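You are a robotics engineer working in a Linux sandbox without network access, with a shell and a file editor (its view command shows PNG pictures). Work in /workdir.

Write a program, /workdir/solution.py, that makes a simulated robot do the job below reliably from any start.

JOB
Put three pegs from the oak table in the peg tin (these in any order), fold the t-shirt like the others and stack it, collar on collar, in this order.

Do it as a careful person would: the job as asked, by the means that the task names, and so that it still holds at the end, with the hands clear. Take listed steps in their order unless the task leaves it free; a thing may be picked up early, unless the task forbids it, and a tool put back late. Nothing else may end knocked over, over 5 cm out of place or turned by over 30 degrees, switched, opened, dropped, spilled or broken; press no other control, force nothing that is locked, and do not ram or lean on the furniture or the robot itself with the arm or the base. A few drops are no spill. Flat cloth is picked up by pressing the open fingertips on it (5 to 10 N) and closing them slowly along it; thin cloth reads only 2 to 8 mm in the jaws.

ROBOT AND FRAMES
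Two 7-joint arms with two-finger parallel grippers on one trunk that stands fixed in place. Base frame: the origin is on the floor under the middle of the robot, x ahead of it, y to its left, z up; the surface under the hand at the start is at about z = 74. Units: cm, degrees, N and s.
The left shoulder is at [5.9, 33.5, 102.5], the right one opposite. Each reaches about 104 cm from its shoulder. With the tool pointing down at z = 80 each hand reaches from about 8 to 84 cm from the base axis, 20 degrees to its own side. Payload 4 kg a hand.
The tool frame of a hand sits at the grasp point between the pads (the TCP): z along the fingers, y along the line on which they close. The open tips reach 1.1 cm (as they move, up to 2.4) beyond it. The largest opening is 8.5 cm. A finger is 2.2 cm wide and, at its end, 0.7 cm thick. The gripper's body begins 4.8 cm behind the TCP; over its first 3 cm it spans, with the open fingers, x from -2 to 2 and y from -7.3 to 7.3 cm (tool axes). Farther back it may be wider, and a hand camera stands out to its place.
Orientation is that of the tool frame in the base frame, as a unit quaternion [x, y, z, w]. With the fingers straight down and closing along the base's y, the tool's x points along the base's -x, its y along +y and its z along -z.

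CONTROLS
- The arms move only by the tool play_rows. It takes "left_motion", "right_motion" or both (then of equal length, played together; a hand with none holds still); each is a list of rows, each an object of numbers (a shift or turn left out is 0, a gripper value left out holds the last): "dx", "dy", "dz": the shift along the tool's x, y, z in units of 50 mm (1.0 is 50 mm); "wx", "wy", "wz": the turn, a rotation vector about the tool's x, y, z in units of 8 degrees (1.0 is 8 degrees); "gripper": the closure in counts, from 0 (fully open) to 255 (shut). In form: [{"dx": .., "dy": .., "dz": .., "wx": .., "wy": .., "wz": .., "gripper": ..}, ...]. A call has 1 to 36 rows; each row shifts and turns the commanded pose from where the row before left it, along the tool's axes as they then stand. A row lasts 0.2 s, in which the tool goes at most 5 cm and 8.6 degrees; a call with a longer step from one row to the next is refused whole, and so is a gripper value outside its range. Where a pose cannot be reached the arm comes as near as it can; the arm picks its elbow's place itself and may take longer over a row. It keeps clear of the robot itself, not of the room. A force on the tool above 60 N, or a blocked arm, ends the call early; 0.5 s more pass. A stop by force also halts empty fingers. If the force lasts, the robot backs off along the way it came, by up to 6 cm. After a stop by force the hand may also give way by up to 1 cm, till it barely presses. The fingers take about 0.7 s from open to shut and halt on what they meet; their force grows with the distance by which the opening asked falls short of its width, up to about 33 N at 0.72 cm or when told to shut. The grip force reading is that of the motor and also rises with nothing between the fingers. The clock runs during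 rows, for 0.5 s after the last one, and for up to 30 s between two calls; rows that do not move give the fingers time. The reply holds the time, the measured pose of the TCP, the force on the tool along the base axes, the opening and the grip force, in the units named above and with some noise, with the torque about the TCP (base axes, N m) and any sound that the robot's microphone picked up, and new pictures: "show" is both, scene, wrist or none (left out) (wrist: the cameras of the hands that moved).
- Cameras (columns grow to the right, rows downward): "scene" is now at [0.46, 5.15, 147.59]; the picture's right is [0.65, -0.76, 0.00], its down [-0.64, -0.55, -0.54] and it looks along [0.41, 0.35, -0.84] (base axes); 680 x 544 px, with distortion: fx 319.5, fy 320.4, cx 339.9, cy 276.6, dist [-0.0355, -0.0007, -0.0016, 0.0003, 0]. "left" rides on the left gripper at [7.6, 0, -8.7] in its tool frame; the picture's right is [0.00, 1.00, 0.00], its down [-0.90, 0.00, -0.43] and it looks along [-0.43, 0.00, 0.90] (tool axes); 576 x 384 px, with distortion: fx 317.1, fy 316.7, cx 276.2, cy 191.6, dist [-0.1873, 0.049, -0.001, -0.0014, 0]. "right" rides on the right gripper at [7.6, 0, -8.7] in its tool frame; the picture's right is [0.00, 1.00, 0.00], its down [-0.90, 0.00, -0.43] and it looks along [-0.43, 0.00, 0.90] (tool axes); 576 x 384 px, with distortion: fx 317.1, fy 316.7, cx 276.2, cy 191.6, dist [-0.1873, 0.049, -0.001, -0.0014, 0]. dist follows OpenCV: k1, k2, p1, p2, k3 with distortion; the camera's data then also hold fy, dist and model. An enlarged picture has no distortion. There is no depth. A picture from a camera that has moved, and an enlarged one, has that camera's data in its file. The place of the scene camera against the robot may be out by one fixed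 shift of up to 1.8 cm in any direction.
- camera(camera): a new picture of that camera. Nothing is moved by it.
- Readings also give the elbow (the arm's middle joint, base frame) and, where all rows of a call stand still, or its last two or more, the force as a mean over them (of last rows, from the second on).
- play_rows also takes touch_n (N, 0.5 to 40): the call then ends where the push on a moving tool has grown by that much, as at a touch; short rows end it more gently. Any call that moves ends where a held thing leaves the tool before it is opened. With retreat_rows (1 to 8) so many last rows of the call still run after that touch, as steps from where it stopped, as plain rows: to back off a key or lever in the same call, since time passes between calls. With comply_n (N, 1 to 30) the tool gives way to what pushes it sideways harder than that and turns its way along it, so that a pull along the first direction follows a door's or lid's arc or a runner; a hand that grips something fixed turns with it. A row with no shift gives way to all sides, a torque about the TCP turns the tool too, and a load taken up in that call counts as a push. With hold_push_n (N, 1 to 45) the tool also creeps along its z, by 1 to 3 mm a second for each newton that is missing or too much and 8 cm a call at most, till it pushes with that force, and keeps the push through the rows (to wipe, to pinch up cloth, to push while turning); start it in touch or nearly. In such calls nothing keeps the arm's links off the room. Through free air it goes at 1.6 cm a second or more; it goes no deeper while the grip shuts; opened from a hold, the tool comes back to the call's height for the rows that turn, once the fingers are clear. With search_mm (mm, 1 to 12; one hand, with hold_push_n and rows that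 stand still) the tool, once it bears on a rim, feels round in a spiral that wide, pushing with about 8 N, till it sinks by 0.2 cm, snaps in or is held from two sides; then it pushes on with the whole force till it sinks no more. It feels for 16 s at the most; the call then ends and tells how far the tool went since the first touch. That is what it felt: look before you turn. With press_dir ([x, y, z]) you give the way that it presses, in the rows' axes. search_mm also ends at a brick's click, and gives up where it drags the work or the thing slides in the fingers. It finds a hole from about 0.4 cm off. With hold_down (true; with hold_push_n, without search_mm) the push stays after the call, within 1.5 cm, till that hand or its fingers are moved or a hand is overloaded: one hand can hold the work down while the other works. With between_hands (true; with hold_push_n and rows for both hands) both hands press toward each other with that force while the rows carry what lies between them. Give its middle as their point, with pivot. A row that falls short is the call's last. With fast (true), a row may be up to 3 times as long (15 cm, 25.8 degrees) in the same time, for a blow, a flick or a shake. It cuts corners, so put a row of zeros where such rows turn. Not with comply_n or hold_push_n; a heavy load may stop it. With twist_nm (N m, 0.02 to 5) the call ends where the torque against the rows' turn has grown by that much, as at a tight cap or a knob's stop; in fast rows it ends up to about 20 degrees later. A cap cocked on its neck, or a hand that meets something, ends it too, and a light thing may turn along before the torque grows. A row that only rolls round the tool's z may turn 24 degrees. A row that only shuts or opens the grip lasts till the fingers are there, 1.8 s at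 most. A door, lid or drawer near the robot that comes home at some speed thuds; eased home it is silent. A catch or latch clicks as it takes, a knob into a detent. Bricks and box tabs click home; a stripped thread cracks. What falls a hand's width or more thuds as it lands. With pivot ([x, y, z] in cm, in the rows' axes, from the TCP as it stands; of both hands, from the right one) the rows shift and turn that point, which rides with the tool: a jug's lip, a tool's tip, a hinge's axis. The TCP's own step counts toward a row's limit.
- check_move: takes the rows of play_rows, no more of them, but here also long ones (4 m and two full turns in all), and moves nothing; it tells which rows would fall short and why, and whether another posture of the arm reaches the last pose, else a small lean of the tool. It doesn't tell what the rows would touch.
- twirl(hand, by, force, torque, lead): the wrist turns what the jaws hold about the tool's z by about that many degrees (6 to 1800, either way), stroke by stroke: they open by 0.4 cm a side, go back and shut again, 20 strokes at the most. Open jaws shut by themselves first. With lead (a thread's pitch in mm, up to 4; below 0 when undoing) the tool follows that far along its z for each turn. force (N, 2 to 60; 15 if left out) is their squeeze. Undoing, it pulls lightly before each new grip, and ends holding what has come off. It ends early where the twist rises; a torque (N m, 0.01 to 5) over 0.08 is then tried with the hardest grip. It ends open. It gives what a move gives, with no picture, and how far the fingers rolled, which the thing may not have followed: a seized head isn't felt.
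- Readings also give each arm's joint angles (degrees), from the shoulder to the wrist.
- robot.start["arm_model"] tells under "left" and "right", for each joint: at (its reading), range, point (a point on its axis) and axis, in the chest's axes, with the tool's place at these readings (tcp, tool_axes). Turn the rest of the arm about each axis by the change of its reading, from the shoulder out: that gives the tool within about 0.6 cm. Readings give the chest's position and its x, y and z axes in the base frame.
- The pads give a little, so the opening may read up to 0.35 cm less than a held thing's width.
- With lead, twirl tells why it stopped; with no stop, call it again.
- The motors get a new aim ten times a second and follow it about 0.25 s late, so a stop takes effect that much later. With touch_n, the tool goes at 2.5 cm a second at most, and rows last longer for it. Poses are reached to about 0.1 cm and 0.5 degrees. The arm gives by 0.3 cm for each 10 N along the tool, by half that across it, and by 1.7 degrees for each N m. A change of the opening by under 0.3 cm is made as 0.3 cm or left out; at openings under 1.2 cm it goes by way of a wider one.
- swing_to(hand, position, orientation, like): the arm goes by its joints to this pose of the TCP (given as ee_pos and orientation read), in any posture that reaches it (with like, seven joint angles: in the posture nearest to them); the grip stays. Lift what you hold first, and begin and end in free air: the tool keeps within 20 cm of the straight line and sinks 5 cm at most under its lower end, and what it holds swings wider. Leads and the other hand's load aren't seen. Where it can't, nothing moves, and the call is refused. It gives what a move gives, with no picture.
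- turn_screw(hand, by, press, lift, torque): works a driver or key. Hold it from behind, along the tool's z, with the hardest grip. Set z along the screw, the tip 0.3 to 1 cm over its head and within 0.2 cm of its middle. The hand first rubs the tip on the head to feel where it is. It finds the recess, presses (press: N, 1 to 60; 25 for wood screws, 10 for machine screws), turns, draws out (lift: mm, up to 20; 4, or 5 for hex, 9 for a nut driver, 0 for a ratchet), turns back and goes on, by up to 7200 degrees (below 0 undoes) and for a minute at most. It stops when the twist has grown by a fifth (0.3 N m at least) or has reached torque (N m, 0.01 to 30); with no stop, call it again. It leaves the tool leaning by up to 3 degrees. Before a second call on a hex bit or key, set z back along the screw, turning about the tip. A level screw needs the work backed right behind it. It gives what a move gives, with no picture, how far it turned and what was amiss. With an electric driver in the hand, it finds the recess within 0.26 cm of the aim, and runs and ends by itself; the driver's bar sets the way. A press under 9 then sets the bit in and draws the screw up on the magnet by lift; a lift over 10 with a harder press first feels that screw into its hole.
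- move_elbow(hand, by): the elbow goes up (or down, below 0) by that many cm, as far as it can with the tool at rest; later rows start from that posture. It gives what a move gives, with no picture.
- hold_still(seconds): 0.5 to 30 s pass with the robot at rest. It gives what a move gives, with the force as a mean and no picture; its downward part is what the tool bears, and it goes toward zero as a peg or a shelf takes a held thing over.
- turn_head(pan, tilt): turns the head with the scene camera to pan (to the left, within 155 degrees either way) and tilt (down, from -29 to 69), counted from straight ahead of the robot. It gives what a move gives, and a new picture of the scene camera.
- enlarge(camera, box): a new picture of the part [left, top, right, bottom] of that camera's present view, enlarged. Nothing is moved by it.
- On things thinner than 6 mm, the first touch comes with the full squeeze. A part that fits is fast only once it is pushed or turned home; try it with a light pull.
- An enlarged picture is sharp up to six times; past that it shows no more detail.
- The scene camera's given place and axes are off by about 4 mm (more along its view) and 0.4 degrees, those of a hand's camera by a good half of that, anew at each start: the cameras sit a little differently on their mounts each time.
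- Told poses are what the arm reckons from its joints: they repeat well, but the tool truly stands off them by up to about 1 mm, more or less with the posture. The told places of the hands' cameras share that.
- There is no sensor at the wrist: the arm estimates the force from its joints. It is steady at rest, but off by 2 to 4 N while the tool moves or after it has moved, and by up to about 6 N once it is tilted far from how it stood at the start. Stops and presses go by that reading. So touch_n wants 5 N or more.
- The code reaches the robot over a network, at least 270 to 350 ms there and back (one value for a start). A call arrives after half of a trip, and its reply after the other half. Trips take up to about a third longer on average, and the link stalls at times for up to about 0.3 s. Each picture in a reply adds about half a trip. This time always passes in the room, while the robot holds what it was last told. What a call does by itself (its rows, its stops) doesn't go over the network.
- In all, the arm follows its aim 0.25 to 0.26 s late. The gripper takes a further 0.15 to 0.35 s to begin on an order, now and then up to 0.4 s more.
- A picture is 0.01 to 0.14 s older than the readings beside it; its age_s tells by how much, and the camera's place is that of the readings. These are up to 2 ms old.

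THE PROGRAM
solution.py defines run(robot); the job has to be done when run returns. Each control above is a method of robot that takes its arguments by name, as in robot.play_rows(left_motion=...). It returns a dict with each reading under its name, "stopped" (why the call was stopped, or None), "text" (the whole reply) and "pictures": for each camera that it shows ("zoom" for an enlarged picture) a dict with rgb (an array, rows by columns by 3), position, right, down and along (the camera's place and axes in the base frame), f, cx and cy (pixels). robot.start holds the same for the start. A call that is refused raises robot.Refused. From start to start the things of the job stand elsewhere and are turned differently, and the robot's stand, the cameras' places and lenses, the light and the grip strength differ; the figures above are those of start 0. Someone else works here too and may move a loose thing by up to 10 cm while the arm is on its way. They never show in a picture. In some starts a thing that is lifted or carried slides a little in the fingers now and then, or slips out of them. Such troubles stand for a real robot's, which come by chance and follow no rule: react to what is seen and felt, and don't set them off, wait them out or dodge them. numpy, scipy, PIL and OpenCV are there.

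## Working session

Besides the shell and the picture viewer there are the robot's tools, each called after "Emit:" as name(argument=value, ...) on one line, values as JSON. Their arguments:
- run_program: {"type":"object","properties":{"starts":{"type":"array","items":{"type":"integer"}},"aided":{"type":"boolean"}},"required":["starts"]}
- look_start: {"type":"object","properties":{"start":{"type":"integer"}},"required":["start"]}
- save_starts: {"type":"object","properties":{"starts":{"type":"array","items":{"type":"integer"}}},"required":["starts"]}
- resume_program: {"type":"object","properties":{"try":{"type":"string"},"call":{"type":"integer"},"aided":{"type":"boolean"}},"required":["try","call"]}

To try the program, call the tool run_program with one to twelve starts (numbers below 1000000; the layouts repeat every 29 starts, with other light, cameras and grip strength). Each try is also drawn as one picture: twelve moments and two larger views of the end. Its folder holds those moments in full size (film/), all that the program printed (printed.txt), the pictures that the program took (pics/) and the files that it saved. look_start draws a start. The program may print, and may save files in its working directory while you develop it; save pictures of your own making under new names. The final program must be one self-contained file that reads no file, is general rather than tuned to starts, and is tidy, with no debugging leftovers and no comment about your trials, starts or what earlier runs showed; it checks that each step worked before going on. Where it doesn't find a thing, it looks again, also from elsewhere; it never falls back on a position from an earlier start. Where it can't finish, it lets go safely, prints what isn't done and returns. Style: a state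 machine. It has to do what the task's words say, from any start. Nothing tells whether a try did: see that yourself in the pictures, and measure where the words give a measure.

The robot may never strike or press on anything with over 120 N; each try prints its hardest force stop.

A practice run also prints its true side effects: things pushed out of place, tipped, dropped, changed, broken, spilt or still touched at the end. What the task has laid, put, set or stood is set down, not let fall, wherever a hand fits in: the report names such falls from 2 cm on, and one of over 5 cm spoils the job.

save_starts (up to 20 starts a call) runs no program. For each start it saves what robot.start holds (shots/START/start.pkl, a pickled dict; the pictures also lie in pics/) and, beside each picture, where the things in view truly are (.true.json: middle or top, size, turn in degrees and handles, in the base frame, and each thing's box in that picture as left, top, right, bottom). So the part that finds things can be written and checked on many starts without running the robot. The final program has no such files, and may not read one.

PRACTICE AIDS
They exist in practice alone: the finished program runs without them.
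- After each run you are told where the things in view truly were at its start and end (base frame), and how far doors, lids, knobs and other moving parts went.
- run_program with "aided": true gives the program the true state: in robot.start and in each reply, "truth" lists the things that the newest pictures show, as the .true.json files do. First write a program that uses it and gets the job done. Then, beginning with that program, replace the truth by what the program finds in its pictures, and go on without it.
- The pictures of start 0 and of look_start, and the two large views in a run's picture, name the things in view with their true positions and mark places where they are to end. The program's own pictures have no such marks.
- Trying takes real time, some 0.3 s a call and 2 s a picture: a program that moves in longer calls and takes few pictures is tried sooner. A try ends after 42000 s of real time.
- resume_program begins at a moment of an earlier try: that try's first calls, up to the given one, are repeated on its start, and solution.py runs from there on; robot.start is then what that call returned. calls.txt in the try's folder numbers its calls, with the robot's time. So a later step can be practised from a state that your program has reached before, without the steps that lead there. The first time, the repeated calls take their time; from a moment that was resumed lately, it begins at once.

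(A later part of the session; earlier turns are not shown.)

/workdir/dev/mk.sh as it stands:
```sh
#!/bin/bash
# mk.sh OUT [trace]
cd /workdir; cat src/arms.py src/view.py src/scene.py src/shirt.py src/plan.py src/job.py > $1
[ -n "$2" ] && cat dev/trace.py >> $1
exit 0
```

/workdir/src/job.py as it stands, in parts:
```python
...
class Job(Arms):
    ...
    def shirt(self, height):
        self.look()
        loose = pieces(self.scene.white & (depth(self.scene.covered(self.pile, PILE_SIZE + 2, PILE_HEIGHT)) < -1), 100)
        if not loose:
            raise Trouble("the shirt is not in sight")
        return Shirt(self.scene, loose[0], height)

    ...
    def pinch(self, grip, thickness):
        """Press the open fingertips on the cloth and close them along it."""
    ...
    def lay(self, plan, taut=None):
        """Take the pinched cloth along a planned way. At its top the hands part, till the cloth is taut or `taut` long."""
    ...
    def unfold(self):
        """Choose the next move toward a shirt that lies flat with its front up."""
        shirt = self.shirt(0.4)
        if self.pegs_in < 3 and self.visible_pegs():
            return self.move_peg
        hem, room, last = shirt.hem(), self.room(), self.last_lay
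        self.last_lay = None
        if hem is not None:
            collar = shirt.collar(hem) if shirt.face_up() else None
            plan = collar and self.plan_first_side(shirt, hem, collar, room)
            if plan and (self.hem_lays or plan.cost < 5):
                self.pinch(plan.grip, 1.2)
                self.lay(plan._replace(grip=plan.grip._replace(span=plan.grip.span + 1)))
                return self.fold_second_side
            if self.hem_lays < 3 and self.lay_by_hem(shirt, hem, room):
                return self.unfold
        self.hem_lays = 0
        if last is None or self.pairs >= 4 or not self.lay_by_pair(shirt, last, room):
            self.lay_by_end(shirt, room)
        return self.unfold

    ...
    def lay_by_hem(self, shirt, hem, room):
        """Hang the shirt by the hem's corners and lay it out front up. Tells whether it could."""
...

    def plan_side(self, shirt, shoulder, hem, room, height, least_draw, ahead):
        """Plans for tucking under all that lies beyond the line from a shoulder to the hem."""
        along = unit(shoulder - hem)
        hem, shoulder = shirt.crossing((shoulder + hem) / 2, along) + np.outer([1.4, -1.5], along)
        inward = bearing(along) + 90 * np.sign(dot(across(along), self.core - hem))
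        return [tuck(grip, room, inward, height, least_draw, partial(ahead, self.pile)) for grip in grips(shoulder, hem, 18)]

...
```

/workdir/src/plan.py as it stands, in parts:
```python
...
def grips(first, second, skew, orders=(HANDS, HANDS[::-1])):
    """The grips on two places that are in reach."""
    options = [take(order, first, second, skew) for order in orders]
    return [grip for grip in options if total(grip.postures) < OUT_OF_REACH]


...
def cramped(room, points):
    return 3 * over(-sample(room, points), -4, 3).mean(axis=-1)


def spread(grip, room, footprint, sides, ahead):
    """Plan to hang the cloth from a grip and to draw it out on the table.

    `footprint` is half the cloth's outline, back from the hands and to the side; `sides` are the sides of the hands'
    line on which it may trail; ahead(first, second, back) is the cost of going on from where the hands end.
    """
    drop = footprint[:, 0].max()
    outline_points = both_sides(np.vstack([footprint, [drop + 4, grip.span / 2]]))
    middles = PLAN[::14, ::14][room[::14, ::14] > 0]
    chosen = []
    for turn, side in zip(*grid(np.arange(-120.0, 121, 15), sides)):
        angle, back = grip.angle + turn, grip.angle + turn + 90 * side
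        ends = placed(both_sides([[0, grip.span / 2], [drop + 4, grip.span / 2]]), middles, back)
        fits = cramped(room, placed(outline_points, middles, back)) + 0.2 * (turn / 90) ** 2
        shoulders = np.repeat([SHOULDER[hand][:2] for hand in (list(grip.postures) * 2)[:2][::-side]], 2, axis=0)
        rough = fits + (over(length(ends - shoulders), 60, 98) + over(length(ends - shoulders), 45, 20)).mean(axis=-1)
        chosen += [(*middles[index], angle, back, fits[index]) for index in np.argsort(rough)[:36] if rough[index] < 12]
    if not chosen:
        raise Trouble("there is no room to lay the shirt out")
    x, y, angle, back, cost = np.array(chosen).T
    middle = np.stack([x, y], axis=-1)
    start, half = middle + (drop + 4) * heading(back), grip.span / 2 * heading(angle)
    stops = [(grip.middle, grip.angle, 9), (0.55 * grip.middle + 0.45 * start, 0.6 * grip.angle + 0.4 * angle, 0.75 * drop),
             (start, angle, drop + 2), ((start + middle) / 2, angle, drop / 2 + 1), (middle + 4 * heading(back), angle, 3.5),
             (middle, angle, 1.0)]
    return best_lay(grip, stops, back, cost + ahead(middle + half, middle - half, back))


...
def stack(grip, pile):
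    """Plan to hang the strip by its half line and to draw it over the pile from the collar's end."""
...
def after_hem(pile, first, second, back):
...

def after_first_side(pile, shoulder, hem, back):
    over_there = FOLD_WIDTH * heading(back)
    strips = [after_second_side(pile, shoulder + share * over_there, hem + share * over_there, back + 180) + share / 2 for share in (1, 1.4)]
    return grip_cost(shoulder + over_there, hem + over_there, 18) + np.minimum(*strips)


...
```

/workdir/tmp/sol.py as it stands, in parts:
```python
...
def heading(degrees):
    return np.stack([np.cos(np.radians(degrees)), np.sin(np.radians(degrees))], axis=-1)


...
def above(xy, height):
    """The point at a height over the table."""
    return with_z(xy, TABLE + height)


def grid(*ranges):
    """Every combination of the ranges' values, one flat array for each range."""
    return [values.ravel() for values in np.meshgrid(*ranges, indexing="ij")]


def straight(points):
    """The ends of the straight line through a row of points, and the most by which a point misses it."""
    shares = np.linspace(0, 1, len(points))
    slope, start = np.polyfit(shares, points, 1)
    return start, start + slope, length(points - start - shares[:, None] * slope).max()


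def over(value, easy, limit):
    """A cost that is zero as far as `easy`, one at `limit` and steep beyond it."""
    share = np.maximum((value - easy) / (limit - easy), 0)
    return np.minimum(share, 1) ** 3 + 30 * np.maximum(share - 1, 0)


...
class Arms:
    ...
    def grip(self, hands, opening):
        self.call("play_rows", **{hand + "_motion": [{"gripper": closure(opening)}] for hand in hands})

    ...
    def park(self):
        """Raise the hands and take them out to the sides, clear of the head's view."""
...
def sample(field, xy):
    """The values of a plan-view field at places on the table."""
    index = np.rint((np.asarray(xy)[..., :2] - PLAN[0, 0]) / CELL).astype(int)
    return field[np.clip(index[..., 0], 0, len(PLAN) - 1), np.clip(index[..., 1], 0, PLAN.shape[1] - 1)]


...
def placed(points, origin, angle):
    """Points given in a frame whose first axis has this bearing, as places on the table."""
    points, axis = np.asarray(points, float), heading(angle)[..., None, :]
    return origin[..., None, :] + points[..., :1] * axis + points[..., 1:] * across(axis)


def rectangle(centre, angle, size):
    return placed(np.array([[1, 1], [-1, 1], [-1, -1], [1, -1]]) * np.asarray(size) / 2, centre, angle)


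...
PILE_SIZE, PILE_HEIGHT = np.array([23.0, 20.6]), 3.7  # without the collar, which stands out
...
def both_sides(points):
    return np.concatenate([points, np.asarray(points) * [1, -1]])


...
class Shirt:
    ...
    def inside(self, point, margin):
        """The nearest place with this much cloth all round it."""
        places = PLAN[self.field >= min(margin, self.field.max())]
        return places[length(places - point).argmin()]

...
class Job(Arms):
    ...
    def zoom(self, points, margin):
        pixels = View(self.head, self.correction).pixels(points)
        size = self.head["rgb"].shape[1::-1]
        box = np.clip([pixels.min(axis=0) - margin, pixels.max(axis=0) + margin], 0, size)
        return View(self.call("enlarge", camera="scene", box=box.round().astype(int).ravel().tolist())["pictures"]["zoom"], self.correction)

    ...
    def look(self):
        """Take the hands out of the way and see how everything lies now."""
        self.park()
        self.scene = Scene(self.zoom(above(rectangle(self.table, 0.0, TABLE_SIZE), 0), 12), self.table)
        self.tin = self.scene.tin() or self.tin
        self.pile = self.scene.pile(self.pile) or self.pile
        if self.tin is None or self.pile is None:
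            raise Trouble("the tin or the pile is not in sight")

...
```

```bash
cd /workdir && cut -c1-200 tmp/dry7/log.txt | grep -v "^#.*\(enlarge\|camera\)" | sed 's/ real=[0-9]*//; s/ F\[[^]]*\]//g' | head -170
```

```text
== survey
#1 swing_to  t=7.5 l:[20.2, 76.8, 104.0] ln16 j3=-0 o8.5 r:[45.3, -7.5, 108.4] ln0 j3=-15 o8.5 
#2 swing_to  t=15.0 l:[20.2, 76.8, 104.0] ln16 j3=-0 o8.5 r:[20.2, -76.8, 104.0] ln16 j3=-0 o8.5 
#3 turn_head  t=16.5 l:[20.2, 76.8, 104.0] ln16 j3=-0 o8.5 r:[20.2, -76.8, 104.0] ln16 j3=-0 o8.5 
#4 turn_head  t=18.0 l:[20.2, 76.8, 104.0] ln16 j3=-0 o8.5 r:[20.2, -76.8, 104.0] ln16 j3=-0 o8.5 
== calibrate
#6 play_rows14 ['fast'] t=22.3 l:[48.4, 25.5, 89.0] ln30 j3=-60 o0.0 r:[48.4, -31.9, 89.0] ln30 j3=-59 o0.0 
   correction [-0.7, -1.1, 0.5] table [57.2, 0.2]
== move_peg
#9 play_rows2 ['fast'] t=24.7 l:[48.4, 25.5, 89.0] ln16 j3=-34 o0.0 r:[48.4, -31.9, 89.0] ln16 j3=-31 o0.0 
#10 play_rows12 ['fast'] t=28.1 l:[20.3, 76.8, 104.0] ln16 j3=4 o0.0 r:[20.3, -76.8, 104.1] ln16 j3=4 o0.0 
   visible_pegs -> [[[28.5, 14.8], 60.0], [[34.5, -0.2], 50.0], [[59.8, 40.8], 170.0]] 
#12 play_rows13 ['fast'] t=32.2 l:[28.5, 14.8, 89.3] ln8 j3=-40 o5.0 
#14 play_rows4 [] t=34.5 l:[28.5, 14.8, 77.1] ln15 j3=-22 o5.0 
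#15 play_rows3 ['touch_n'] t=36.7 l:[28.5, 14.7, 74.6] ln15 j3=-19 o5.0 
#16 play_rows1 [] t=38.4 l:[28.5, 14.7, 74.6] ln15 j3=-19 o1.6 
#17 play_rows3 [] t=40.0 l:[28.5, 14.8, 84.0] ln8 j3=-39 o1.6 
#18 play_rows25 [] t=46.0 l:[31.2, -28.7, 83.0] ln15 j3=-67 o1.6 
#20 play_rows1 [] t=47.7 l:[31.2, -28.7, 80.0] ln15 j3=-66 o1.6 
#21 play_rows9 ['touch_n'] t=51.0 l:[31.2, -28.7, 74.7] ln15 j3=-63 o1.6 touch
#22 play_rows1 [] t=52.7 l:[31.2, -28.7, 74.7] ln15 j3=-63 o2.6 
#23 play_rows2 [] t=54.1 l:[31.2, -28.7, 82.0] ln15 j3=-67 o2.6 
== move_peg
#24 play_rows2 ['fast'] t=55.5 l:[31.2, -28.7, 89.0] ln24 j3=-73 o2.6 
#25 play_rows21 ['fast'] t=60.7 l:[20.2, 76.7, 104.0] ln16 j3=-65 o2.6 
#26 swing_to  t=68.2 l:[20.2, 76.8, 104.0] ln16 j3=-0 o2.6 r:[20.3, -76.8, 104.1] ln16 j3=4 o0.0 
   visible_pegs -> [[[34.5, -0.2], 50.0], [[59.8, 40.8], 170.0]] 
#28 play_rows17 ['fast'] t=73.1 l:[34.5, -0.3, 89.4] ln16 j3=-54 o5.0 
#30 play_rows4 [] t=75.4 l:[34.5, -0.2, 77.0] ln10 j3=-48 o5.0 
#31 play_rows3 ['touch_n'] t=77.6 l:[34.5, -0.2, 74.5] ln10 j3=-46 o5.0 
#32 play_rows1 [] t=79.3 l:[34.5, -0.2, 74.5] ln10 j3=-46 o1.6 
#33 play_rows3 [] t=80.9 l:[34.5, -0.3, 84.0] ln16 j3=-42 o1.6 
#34 play_rows11 [] t=84.1 l:[27.8, -28.4, 83.0] ln10 j3=-36 o1.6 
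#36 play_rows1 [] t=85.8 l:[27.8, -28.5, 80.0] ln10 j3=-35 o1.6 
#37 play_rows9 ['touch_n'] t=89.2 l:[27.8, -28.4, 74.5] ln10 j3=-33 o1.6 touch
#38 play_rows1 [] t=90.9 l:[27.8, -28.4, 74.5] ln10 j3=-33 o2.6 
#39 play_rows2 [] t=92.3 l:[27.8, -28.5, 82.0] ln10 j3=-35 o2.6 
== move_peg
#40 play_rows2 ['fast'] t=93.7 l:[27.8, -28.5, 89.0] ln32 j3=-46 o2.6 
#41 play_rows21 ['fast'] t=98.9 l:[20.2, 76.7, 104.1] ln16 j3=9 o2.6 
   visible_pegs -> [[[59.8, 40.8], 170.0]] 
#43 play_rows10 ['fast'] t=102.4 l:[59.7, 40.7, 89.3] ln16 j3=-17 o5.0 
#45 play_rows3 [] t=104.5 l:[59.8, 40.8, 77.0] ln10 j3=-16 o5.0 
#46 play_rows3 ['touch_n'] t=106.7 l:[59.8, 40.7, 74.5] ln10 j3=-14 o5.0 
#47 play_rows1 [] t=108.4 l:[59.8, 40.7, 74.5] ln10 j3=-14 o1.6 
#48 play_rows4 [] t=110.2 l:[59.8, 40.7, 90.0] ln16 j3=-17 o1.6 
#49 play_rows21 [] t=115.4 l:[29.5, -28.6, 83.0] ln10 j3=-34 o1.6 
#51 play_rows1 [] t=117.1 l:[29.5, -28.6, 80.0] ln10 j3=-34 o1.6 
#52 play_rows9 ['touch_n'] t=120.5 l:[29.5, -28.6, 74.5] ln10 j3=-32 o1.6 touch
#53 play_rows1 [] t=122.2 l:[29.5, -28.6, 74.5] ln10 j3=-32 o2.6 
#54 play_rows2 [] t=123.6 l:[29.5, -28.6, 82.0] ln10 j3=-34 o2.6 
== move_peg
#55 play_rows2 ['fast'] t=125.0 l:[29.5, -28.6, 89.0] ln24 j3=-42 o2.6 
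#56 play_rows21 ['fast'] t=130.2 l:[20.2, 76.8, 103.9] ln16 j3=12 o2.6 
   TRUE [[60.8, 12.8, 74.1], [51.0, 18.0, 74.3], [52.9, 15.6, 75.0], [59.6, -0.8, 74.1]] [52.0, 14.7, 74.8] 0 82.9
   visible_pegs -> [] 
== unfold
   TRUE [[60.8, 12.8, 74.1], [51.0, 18.0, 74.3], [52.9, 15.6, 75.0], [59.6, -0.8, 74.1]] [52.0, 14.7, 74.8] 0 82.9
   hem -> None [[0.4, -0.8], None]
== lay_by_end
== pinch ('l', [61.2, -1.0], 18.9, 0.0, 0.0)
#59 play_rows16 ['fast'] t=135.4 l:[61.3, -1.0, 88.9] ln16 j3=-11 o4.0 
#60 play_rows3 [] t=137.0 l:[61.0, -1.1, 75.8] ln9 j3=-6 o4.0 
#61 play_rows7 ['hold_push_n'] t=139.4 l:[61.0, -1.1, 74.0] ln9 j3=-5 o0.75 
== lay ('cost', 0.1, 'end', [[43.5, 46.5], -11.1, 1.0], 'back', -101.1)
#62 play_rows36 [] t=147.6 l:[43.8, 48.1, 83.5] ln24 j3=13 o3.0 
   tin [[29.5, -28.6], 85.3] pile [[52.4, -21.1], 2.2]
== unfold
#63 play_rows4 ['fast'] t=149.4 l:[43.8, 48.1, 89.0] ln16 j3=28 o3.0 
#64 play_rows8 ['fast'] t=152.0 l:[20.2, 76.7, 104.0] ln16 j3=53 o3.0 
#65 swing_to  t=159.5 l:[20.2, 76.8, 104.0] ln16 j3=-0 o3.0 r:[20.3, -76.8, 104.1] ln16 j3=4 o0.0 
   TRUE [[33.5, 16.6, 77.3], [39.7, -1.2, 74.1], [31.3, 4.4, 74.1], [42.4, 44.9, 75.9]] [36.4, 25.9, 76.5] 0 79.5
   hem -> None [[1.2, -1.8], None]
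== lay_by_pair ('cost', 0.1, 'end', [[43.5, 46.5], -11.1, 1.0], 'back', -101.1)
== pinch ('l/r', [42.0, 23.4], 84.9, 49.4, 0.1)
#67 play_rows16 ['fast'] t=164.2 l:[44.0, 46.0, 89.0] ln16 j3=-18 o4.0 r:[39.9, 0.8, 89.0] ln16 j3=-42 o4.0 
#68 play_rows3 [] t=165.8 l:[44.0, 46.0, 75.8] ln0 j3=-6 o4.0 r:[40.0, 0.8, 75.8] ln0 j3=-34 o4.0 
#69 play_rows7 ['hold_push_n'] t=168.2 l:[44.0, 46.0, 73.9] ln0 j3=-6 o0.72 r:[40.0, 0.8, 73.9] ln0 j3=-33 o0.36 
== lay ('cost', 0.7, 'end', [[68.0, 15.0], 84.9, 1.0], 'back', 174.9)
#70 play_rows8 ['fast'] t=170.8 l:[28.1, 40.3, 114.0] ln16 j3=-5 o0.72 r:[24.3, -2.9, 114.0] ln16 j3=-51 o0.36 
#71 play_rows6 ['touch_n'] t=173.1 l:[28.3, 43.3, 114.0] ln16 j3=-2 o0.72 r:[24.0, -5.9, 114.0] ln16 j3=-43 o0.36 touch
#72 play_rows20 [] t=178.1 l:[70.1, 38.8, 83.5] ln0 j3=-13 o3.0 r:[65.8, -9.4, 83.5] ln8 j3=-39 o3.0 
   tin [[29.5, -28.6], 85.4] pile [[52.4, -21.1], 2.2]
== unfold
#73 play_rows2 ['fast'] t=179.5 l:[70.1, 38.8, 89.0] ln16 j3=-14 o3.0 r:[65.8, -9.4, 89.0] ln16 j3=-36 o3.0 
#74 play_rows16 ['fast'] t=183.7 l:[20.2, 76.7, 104.0] ln16 j3=-14 o3.0 r:[20.2, -76.7, 103.9] ln16 j3=1 o3.0 
   TRUE [[46.3, 17.2, 77.9], [63.4, -9.8, 74.1], [32.9, 11.1, 74.1], [68.6, 36.5, 76.4]] [49.3, 28.2, 74.3] 0 78.0
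   hem -> None [[1.2, -0.4], None]
== lay_by_pair ('cost', 0.7, 'end', [[68.0, 15.0], 84.9, 1.0], 'back', 174.9)
== pinch ('l/r', [52.4, 24.9], 37.2, 48.3, 0.0)
#76 play_rows17 ['fast'] t=188.6 l:[70.0, 38.3, 89.0] ln16 j3=-23 o4.0 r:[34.8, 11.5, 88.9] ln16 j3=-36 o4.0 
#77 play_rows3 [] t=190.2 l:[69.7, 38.1, 76.0] ln9 j3=-17 o4.0 r:[34.8, 11.5, 75.8] ln0 j3=-31 o4.0 
#78 play_rows7 ['hold_push_n'] t=192.6 l:[69.7, 38.1, 74.0] ln9 j3=-17 o0.84 r:[34.8, 11.5, 73.9] ln0 j3=-30 o0.42 
== lay ('cost', 0.7, 'end', [[36.5, 25.5], 67.2, 1.0], 'back', -22.8)
#79 play_rows10 ['fast'] t=195.6 l:[83.4, 28.7, 114.0] ln52 j3=-14 o0.84 r:[67.0, -10.3, 114.0] ln32 j3=-51 o0.42 
#80 play_rows7 ['touch_n'] t=197.8 l:[84.6, 31.5, 114.0] ln52 j3=-14 o0.84 r:[65.8, -13.1, 114.0] ln29 j3=-52 o0.42 touch
#81 play_rows19 [] t=202.6 l:[44.3, 48.1, 83.5] ln24 j3=-45 o3.0 r:[26.9, 4.2, 83.5] ln8 j3=-38 o3.0 
   tin [[29.5, -28.6], 85.4] pile [[52.4, -21.1], 2.2]
== unfold
#82 play_rows2 ['fast'] t=204.0 l:[44.3, 48.2, 89.0] ln16 j3=-26 o3.0 r:[26.9, 4.2, 89.0] ln16 j3=-54 o3.0 
#83 play_rows16 ['fast'] t=208.2 l:[20.2, 76.8, 104.0] ln16 j3=-17 o3.0 r:[20.2, -76.8, 104.0] ln16 j3=-5 o3.0 
   TRUE [[70.3, 31.1, 74.1], [65.6, 2.7, 74.5], [26.6, 3.2, 74.3], [45.5, 43.9, 75.6]] [40.6, 24.2, 76.0] 0 78.5
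   hem -> None [[0.7, -0.6], None]
== lay_by_pair ('cost', 0.7, 'end', [[36.5, 25.5], 67.2, 1.0], 'back', -22.8)
== pinch ('r/l', [46.9, 4.6], 179.6, 39.8, 0.1)
#85 play_rows16 ['fast'] t=212.9 l:[64.8, 4.5, 89.1] ln16 j3=-33 o4.0 r:[29.0, 4.8, 89.0] ln16 j3=-39 o4.0 
#86 play_rows3 [] t=214.5 l:[64.4, 4.5, 76.0] ln9 j3=-28 o4.0 r:[29.0, 4.8, 75.8] ln0 j3=-31 o4.0 
#87 play_rows7 ['hold_push_n'] t=216.9 l:[64.4, 4.5, 74.0] ln9 j3=-27 o0.24 r:[29.0, 4.8, 73.9] ln0 j3=-29 o0.75 
== lay ('cost', 1.2, 'end', [[50.5, 32.5], 179.6, 1.0], 'back', 269.6)
#88 play_rows8 ['fast'] t=219.5 l:[67.1, -9.6, 114.0] ln52 j3=-56 o0.24 r:[33.3, -9.4, 114.0] ln16 j3=-49 o0.75 
#89 play_rows7 ['touch_n'] t=221.3 l:[68.8, -9.6, 114.0] ln51 j3=-51 o0.24 r:[31.6, -9.4, 114.0] ln16 j3=-47 o0.75 touch
#90 play_rows20 [] t=226.3 l:[68.4, 34.0, 83.4] ln24 j3=-48 o3.0 r:[32.8, 31.5, 83.4] ln16 j3=-48 o3.0 
   tin [[29.5, -28.6], 85.1] pile [[52.4, -21.1], 2.0]
== unfold
#91 play_rows3 ['fast'] t=227.9 l:[68.4, 34.0, 89.0] ln16 j3=-37 o3.0 r:[32.8, 31.5, 89.0] ln24 j3=-52 o3.0 
#92 play_rows22 ['fast'] t=233.3 l:[20.2, 76.8, 103.9] ln16 j3=-26 o3.0 r:[20.2, -76.7, 104.0] ln16 j3=-44 o3.0 
#93 swing_to  t=240.8 l:[20.2, 76.8, 103.9] ln16 j3=-26 o3.0 r:[20.2, -76.8, 104.0] ln16 j3=-0 o3.0 
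   TRUE [[70.1, 1.0, 74.1], [69.0, 30.4, 75.0], [31.0, 30.4, 76.8], [45.9, -4.4, 75.2]] [33.7, 10.7, 76.7] 0 78.5
   hem -> [[71.3, 18.0], 186.3, 15.1, 0.8] [[0.5, -2.0], None]
   face_up -> False [[0.5, -2.0], None]
== lay_by_hem
   face_up -> False [[0.5, -2.0], None]
== pinch ('r/l', [69.0, 17.8], -86.8, 27.0, 0.4)
#95 play_rows18 ['fast'] t=245.9 l:[68.2, 31.2, 89.0] ln16 j3=-53 o4.0 r:[69.7, 4.3, 89.0] ln24 j3=-34 o4.0 
#96 play_rows5 [] t=247.9 l:[68.2, 31.2, 75.2] ln0 j3=-48 o4.0 r:[69.5, 3.3, 75.8] ln30 j3=-48 o4.0 
#97 play_rows7 ['hold_push_n'] t=250.3 l:[68.2, 31.2, 73.9] ln0 j3=-47 o0.51 r:[69.5, 3.3, 74.3] ln30 j3=-48 o0.48 
== lay ('cost', 2.3, 'end', [[33.0, 4.5], -71.8, 1.0], 'back', 18.2)
#98 play_rows9 ['fast'] t=253.1 l:[77.3, 32.8, 123.0] ln52 j3=-61 o0.51 r:[85.5, 8.0, 123.0] ln75 j3=-23 o0.48 
#99 play_rows3 ['touch_n'] t=254.7 l:[77.0, 33.9, 123.0] ln52 j3=-61 o0.51 r:[85.9, 6.9, 123.0] ln75 j3=-23 o0.48 touch
#100 play_rows23 [] t=260.3 l:[29.9, 17.3, 83.4] ln16 j3=-59 o3.0 r:[36.7, -8.1, 83.5] ln8 j3=-33 o3.0 
   tin [[29.5, -28.6], 85.3] pile [[52.4, -21.1], 1.9]
== unfold
#101 play_rows1 ['fast'] t=261.5 l:[29.9, 17.3, 89.0] ln8 j3=-71 o3.0 r:[36.7, -8.1, 89.0] ln8 j3=-43 o3.0 
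#102 play_rows16 ['fast'] t=265.7 l:[20.1, 76.7, 104.0] ln16 j3=-38 o3.0 r:[20.3, -76.7, 104.0] ln16 j3=9 o3.0 
#103 swing_to  t=273.2 l:[20.2, 76.8, 104.0] ln16 j3=-0 o3.0 r:[20.3, -76.7, 104.0] ln16 j3=9 o3.0 
   TRUE [[39.0, -10.0, 76.1], [29.5, 17.0, 76.9], [63.8, 32.4, 74.9], [69.5, -3.9, 75.3]] [71.3, 16.1, 76.3] 0 78.0
   hem -> None [[1.2, -7.5], None]
== lay_by_pair ('cost', 2.3, 'end', [[33.0, 4.5], -71.8, 1.0], 'back', 18.2)
== pinch ('r/l', [52.8, 16.5], 176.0, 47.1, 0.6)
#105 play_rows19 ['fast'] t=278.5 l:[74.2, 15.0, 89.0] ln24 j3=-20 o4.0 r:[31.2, 18.0, 88.9] ln16 j3=-29 o4.0 
#106 play_rows3 [] t=280.1 l:[73.6, 15.0, 76.1] ln17 j3=-15 o4.0 r:[31.5, 18.0, 75.9] ln7 j3=-24 o4.0 
#107 play_rows7 ['hold_push_n'] t=282.5 l:[73.6, 15.0, 74.1] ln17 j3=-14 o0.57 r:[31.5, 18.0, 74.0] ln7 j3=-23 o0.78 
== lay ('cost', 1.8, 'end', [[68.0, -16.5], 281.0, 1.0], 'back', 191.0)
#108 play_rows16 ['fast'] t=286.7 l:[22.9, -4.3, 114.0] ln52 j3=-17 o0.57 r:[30.7, -44.7, 114.0] ln24 j3=-4 o0.78 
#109 play_rows7 ['touch_n'] t=288.6 l:[22.5, -2.4, 114.0] ln51 j3=-15 o0.57 r:[31.0, -46.6, 114.0] ln26 j3=-3 o0.78 touch
#110 play_rows19 [] t=293.4 l:[64.3, 5.8, 83.3] ln16 j3=0 o3.0 r:[71.9, -37.4, 83.5] ln8 j3=-6 o3.0 
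   tin [[29.5, -28.6], 85.4] pile [[52.4, -21.1], 2.2]
== unfold
#111 play_rows2 ['fast'] t=294.8 l:[64.3, 5.8, 89.0] ln24 j3=-3 o3.0 r:[71.9, -37.4, 89.0] ln16 j3=-10 o3.0 
#112 play_rows16 ['fast'] t=299.0 l:[20.2, 76.8, 104.0] ln16 j3=15 o3.0 r:[20.2, -76.7, 104.0] ln16 j3=37 o3.0 
#113 swing_to  t=306.5 l:[20.2, 76.8, 104.0] ln16 j3=15 o3.0 r:[20.2, -76.8, 104.0] ln16 j3=-0 o3.0 
   TRUE [[44.3, -34.5, 77.1], [71.6, -40.0, 76.4], [44.8, -16.8, 78.2], [46.2, -2.7, 74.3]] [61.4, 1.0, 75.2] 0 80.6
   hem -> None [[1.3, -0.1], None]
== lay_by_end
== pinch ('l', [63.5, 3.2], 136.4, 0.0, 0.0)
#115 play_rows15 ['fast'] t=311.0 l:[63.5, 3.2, 88.9] ln16 j3=-20 o4.0 
#116 play_rows3 [] t=312.6 l:[63.3, 3.5, 75.8] ln9 j3=-19 o4.0 
#117 play_rows7 ['hold_push_n'] t=315.0 l:[63.3, 3.4, 74.0] ln9 j3=-18 o0.81 
== lay ('cost', 0.1, 'end', [[54.0, 46.5], 151.4, 1.0], 'back', 241.4)
#118 play_rows36 [] t=323.2 l:[54.3, 47.9, 79.0] ln24 j3=6 o3.0 
#119 play_rows1 [] t=324.4 l:[54.4, 48.1, 83.5] ln24 j3=6 o3.0 
   tin [[29.5, -28.6], 85.4] pile [[52.4, -21.1], 2.2]
== unfold
#120 play_rows3 ['fast'] t=326.0 l:[54.4, 48.1, 89.0] ln16 j3=14 o3.0 
#121 play_rows10 ['fast'] t=329.0 l:[20.2, 76.8, 103.9] ln16 j3=50 o3.0 
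#122 swing_to  t=336.5 l:[20.2, 76.8, 104.0] ln16 j3=-0 o3.0 r:[20.2, -76.8, 104.0] ln16 j3=-0 o3.0 
   TRUE [[38.0, 5.8, 76.3], [33.1, 13.7, 75.2], [40.3, 21.7, 78.0], [47.6, 30.8, 75.1]] [52.7, 43.8, 76.7] 0 80.1
   hem -> None [[1.4, -1.9], None]
== lay_by_pair ('cost', 0.1, 'end', [[54.0, 46.5], 151.4, 1.0], 'back', 241.4)
== pinch ('l/r', [47.9, 24.9], 73.9, 46.4, 0.1)
```

View /workdir/tmp/dry7/film.png

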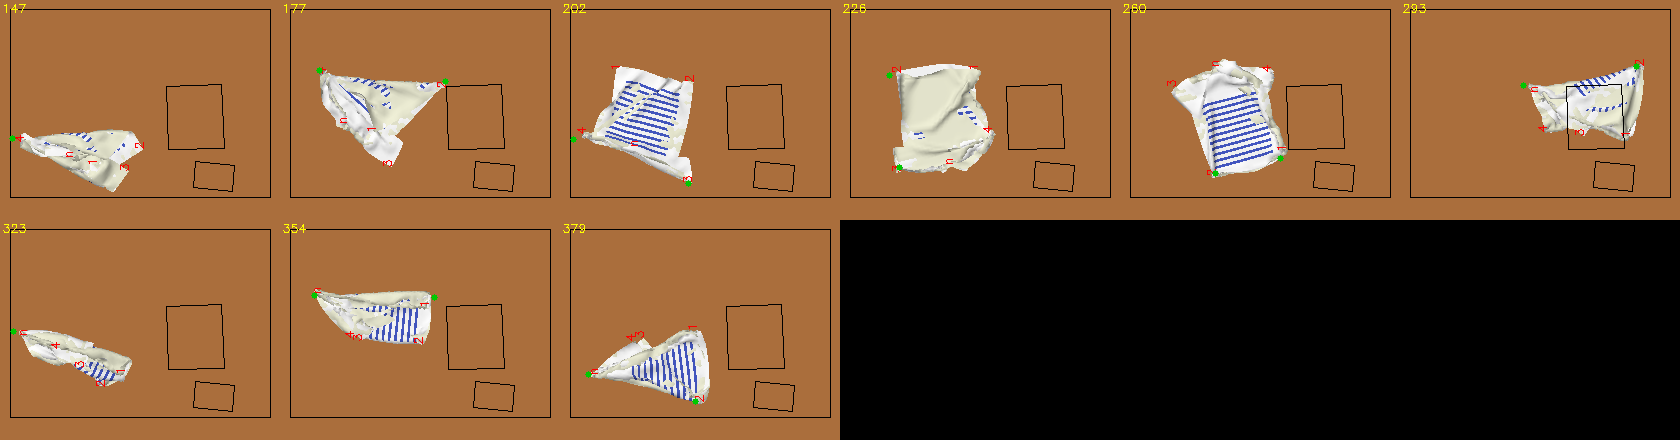

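```bash
cd /workdir && cat > dev/lg.sh <<'E'
#!/bin/bash
# lg.sh LOG: the log without the moves
grep -v "^#" $1 | grep -v "^== move_peg\|visible_pegs\|^   tin\|^== lay_by\|^== unfold" | sed 's/\[\[/[/g; s/\]\]/]/g; s/, /,/g' | cut -c1-150
E
chmod +x dev/lg.sh; dev/lg.sh tmp/dry20/log.txt | head -70
```

```text
== survey
== calibrate
   correction [0.6,-0.9,0.0] table [58.5,3.2]
   TRUE [55.8,11.8,74.1],[59.4,19.0,74.1],[57.8,24.8,74.1],[52.3,9.7,74.6] [55.5,22.0,74.1] 0 82.5
   TRUE [55.8,11.8,74.1],[59.4,19.0,74.1],[57.8,24.8,74.1],[52.3,9.7,74.6] [55.5,22.0,74.1] 0 82.5
   hem -> None [1.2,-1.3],None]
== pinch ('l',[59.2,26.2],150.5,0.0,0.0)
== lay ('cost',0.1,'end',[57.5,43.0],150.5,1.0],'back',240.5)
   TRUE [37.1,-4.4,74.2],[42.4,11.0,74.1],[56.2,41.7,74.5],[32.5,6.8,74.1] [52.9,23.1,74.3] 0 77.9
   hem -> None [1.6,-2.5],None]
== pinch ('l/r',[47.2,20.4],65.1,53.9,0.0)
== lay ('cost',0.6,'end',[68.0,11.5],80.1,1.0],'back',170.1)
   TRUE [63.4,-15.7,74.9],[43.3,10.6,74.1],[71.6,34.8,74.4],[35.7,5.6,74.1] [49.7,30.3,74.1] 0 77.8
   hem -> None [1.0,-4.6],None]
== pinch ('l/r',[54.8,21.1],39.8,48.9,0.0)
== lay ('cost',0.6,'end',[36.5,25.5],69.8,1.0],'back',-20.2)
   TRUE [63.6,0.7,76.6],[77.1,31.3,74.3],[45.5,46.7,74.4],[27.6,2.7,74.1] [44.8,24.4,74.3] 0 77.0
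   hem -> [71.3,15.2],160.4,17.2,1.7] [0.1,-2.2],None]
   face_up -> False [0.1,-2.2],None]
   face_up -> False [0.1,-2.2],None]
== pinch ('r/l',[70.1,16.5],-110.4,29.3,0.4)
== lay ('cost',2.3,'end',[29.5,4.5],-80.4,1.0],'back',9.6)
   TRUE [32.4,-12.3,75.4],[28.9,19.3,75.1],[60.7,31.1,76.1],[67.6,-16.5,74.1] [73.2,11.1,74.3] 0 77.2
   hem -> [29.1,4.2],9.8,17.2,-1.4] [0.1,-0.8],None]
   face_up -> True [0.1,-0.8],None]
   collar -> [74.9,11.7],8.8] [0.1,-0.8],[0.1,46.5]
== pinch ('l/r',[52.2,-2.1],10.8,40.1,0.1)
== lay ('cost',1.7,'end',[52.6,-4.1],10.8,1.0],'back',100.8)
== fold_second_side
   TRUE [31.0,-5.3,74.1],[27.6,16.6,75.0],[58.6,30.1,76.2],[62.6,12.1,74.1] [72.5,11.1,74.3] 0 77.5
== pinch ('l/r',[47.7,14.6],11.6,40.8,0.1)
== lay ('cost',0.8,'end',[47.6,15.1],11.6,1.0],'back',-78.4)
== fold_onto_pile
   TRUE [31.1,-3.7,74.1],[30.4,8.8,74.1],[62.2,8.9,74.8],[62.3,12.3,74.1] [72.2,12.2,74.3] 0 77.2
== pinch ('l/r',[48.5,6.1],101.4,12.0,0.5)
== lay ('cost',2.3,'end',[45.9,-28.1],85.6,5.3],'back',-4.4)
== check_stack
```

```bash
cd /workdir && python3 - <<'E'
import re
p=open('src/plan.py').read()
p=p.replace('''    outline_points = both_sides(np.vstack([footprint, [drop + 4, grip.span / 2]]))
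''','''    backs, shares = grid(np.linspace(0, drop + 4, 7), np.linspace(-1, 1, 5))
    cloth = np.stack([backs, shares * np.interp(backs, *footprint.T)], axis=-1)
''').replace("placed(outline_points, middles, back))","placed(cloth, middles, back))")
p=p.replace("return 3 * over(-sample(room, points), -4, 3).mean(axis=-1)","return 5 * over(-sample(room, points), -4, 3).mean(axis=-1)")
p=p.replace('''def after_first_side(''','''def after_shoulders(pile, first, second, back):
    hem = 44 * heading(back)
    return after_hem(pile, first + hem, second + hem, back + 180)


def after_first_side(''')
open('src/plan.py','w').write(p)
j=open('src/job.py').read()
j=j.replace('''            if self.hem_lays < 3 and self.lay_by_hem(shirt, hem, room):
                return self.unfold
        self.hem_lays = 0
''','''            if self.hem_lays < 4 and self.lay_by_hem(shirt, hem, room):
                return self.unfold
        elif self.hem_lays % 2 and last is not None and self.lay_by_shoulders(shirt, last, room):
            return self.unfold
        self.hem_lays = 0
''')
j=j.replace('''    def plan_side(''','''    def lay_by_shoulders(self, shirt, last, room):
        """Hang a shirt that was laid by its hem from the other end, so that the hem falls straight. Tells whether it could."""
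        first, second = (shirt.inside(end, 1.5) for end in placed(both_sides([[44, 14]]), last.stops[-1][0], last.back))
        footprint = np.array([[0, 17], [10, 22], [20, 18], [45, 17]])
        plans = [spread(grip, room, footprint, (1,), partial(after_shoulders, self.pile)) for grip in grips(first, second, 30)]
        if not plans:
            return False
        plan = min(plans, key=lambda plan: plan.cost)
        self.pinch(plan.grip, 1.5)
        self.lay(plan, plan.grip.span + 4)
        self.hem_lays += 1
        return True

    def plan_side(''')
open('src/job.py','w').write(j)
E
grep -n "sides" src/plan.py src/job.py
```

```text
src/plan.py:88:def spread(grip, room, footprint, sides, ahead):
src/plan.py:91:    `footprint` is half the cloth's outline, back from the hands and to the side; `sides` are the sides of the hands'
src/plan.py:99:    for turn, side in zip(*grid(np.arange(-120.0, 121, 15), sides)):
src/plan.py:101:        ends = placed(both_sides([[0, grip.span / 2], [drop + 4, grip.span / 2]]), middles, back)
src/job.py:283:        first, second = (shirt.inside(corner, 1.3) for corner in placed(both_sides([[0, hem.half_width]]), hem.middle, hem.angle))
src/job.py:285:        sides = (-1,) if shirt.face_up() else (1,)
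src/job.py:286:        plans = [spread(grip, room, footprint, sides, partial(after_hem, self.pile)) for grip in grips(first, second, 30)]
src/job.py:297:        first, second = (shirt.inside(end, 1.5) for end in placed(both_sides([[44, 14]]), last.stops[-1][0], last.back))
```

```bash
cd /workdir && export OMP_NUM_THREADS=1 OPENBLAS_NUM_THREADS=1; echo 'MOST_PINCHES=10' >> dev/trace.py; python3 - <<'E'
j=open('src/job.py').read()
j=j.replace('''        self.park()
        self.stacked = True
''','''        self.park()
        self.zoom(above(rectangle(*self.pile, PILE_SIZE + 14), PILE_HEIGHT), 0)
        self.stacked = True
''')
open('src/job.py','w').write(j)
E
dev/mk.sh tmp/sol.py 1 && timeout 570 python3 dev/dry.py 7 17 13 14 16 3 2>&1 | tail -40
```

```text
    ~~~~~~~~^^^^^^^^^^^^^^^^^^^^^^^^^^^^^^^^^^^^^^^^^^^^^^^^^^^^^^^^^^^^^^^^^^^^^^^^^^^^^^^^^^^^^^^^^^^^^^^
  File "/workdir/tmp/sol.py", line 1247, in g
    try: r=f(self,*a,**k)
           ~^^^^^^^^^^^^^
  File "/workdir/tmp/sol.py", line 1051, in lay
    self.let_go(self.holding, stations)
    ~~~~~~~~~~~^^^^^^^^^^^^^^^^^^^^^^^^
  File "/workdir/tmp/sol.py", line 1037, in let_go
    self.move([*stations, *out])
    ~~~~~~~~~^^^^^^^^^^^^^^^^^^^
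  File "/workdir/tmp/sol.py", line 250, in move
    raise Trouble(reply["stopped"] or "a hand fell short")
sol.Trouble: force

During handling of the above exception, another exception occurred:

Traceback (most recent call last):
  File "/workdir/dev/dry.py", line 14, in one
    try: load('/workdir/tmp/sol.py').run(f)
         ~~~~~~~~~~~~~~~~~~~~~~~~~~~~~~~^^^
  File "/workdir/tmp/sol.py", line 1213, in run
    Job(robot).run()
    ~~~~~~~~~~~~~~^^
  File "/workdir/tmp/sol.py", line 860, in run
    state = self.recover(state)
  File "/workdir/tmp/sol.py", line 1247, in g
    try: r=f(self,*a,**k)
           ~^^^^^^^^^^^^^
  File "/workdir/tmp/sol.py", line 1208, in recover
    self.let_go(self.holding)
    ~~~~~~~~~~~^^^^^^^^^^^^^^
  File "/workdir/tmp/sol.py", line 1037, in let_go
    self.move([*stations, *out])
    ~~~~~~~~~^^^^^^^^^^^^^^^^^^^
  File "/workdir/tmp/sol.py", line 250, in move
    raise Trouble(reply["stopped"] or "a hand fell short")
sol.Trouble: force
unfold: a pinch came up empty
unfold: force
3 t 310 active 78 real 120 shift [-0.1  0.1  1.3] pegs 3 x -44.9..-7.5 y -36.0..9.0 z -4.0..1.4 neck [-24.  -30.6  -3.5] [(308.3, 'cloth on tin'), (308.3, 'FORCE STOP'), (308.4, 'cloth on tin'), (309.4, 'FORCE STOP'), (309.5, 'cloth on tin')]
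```

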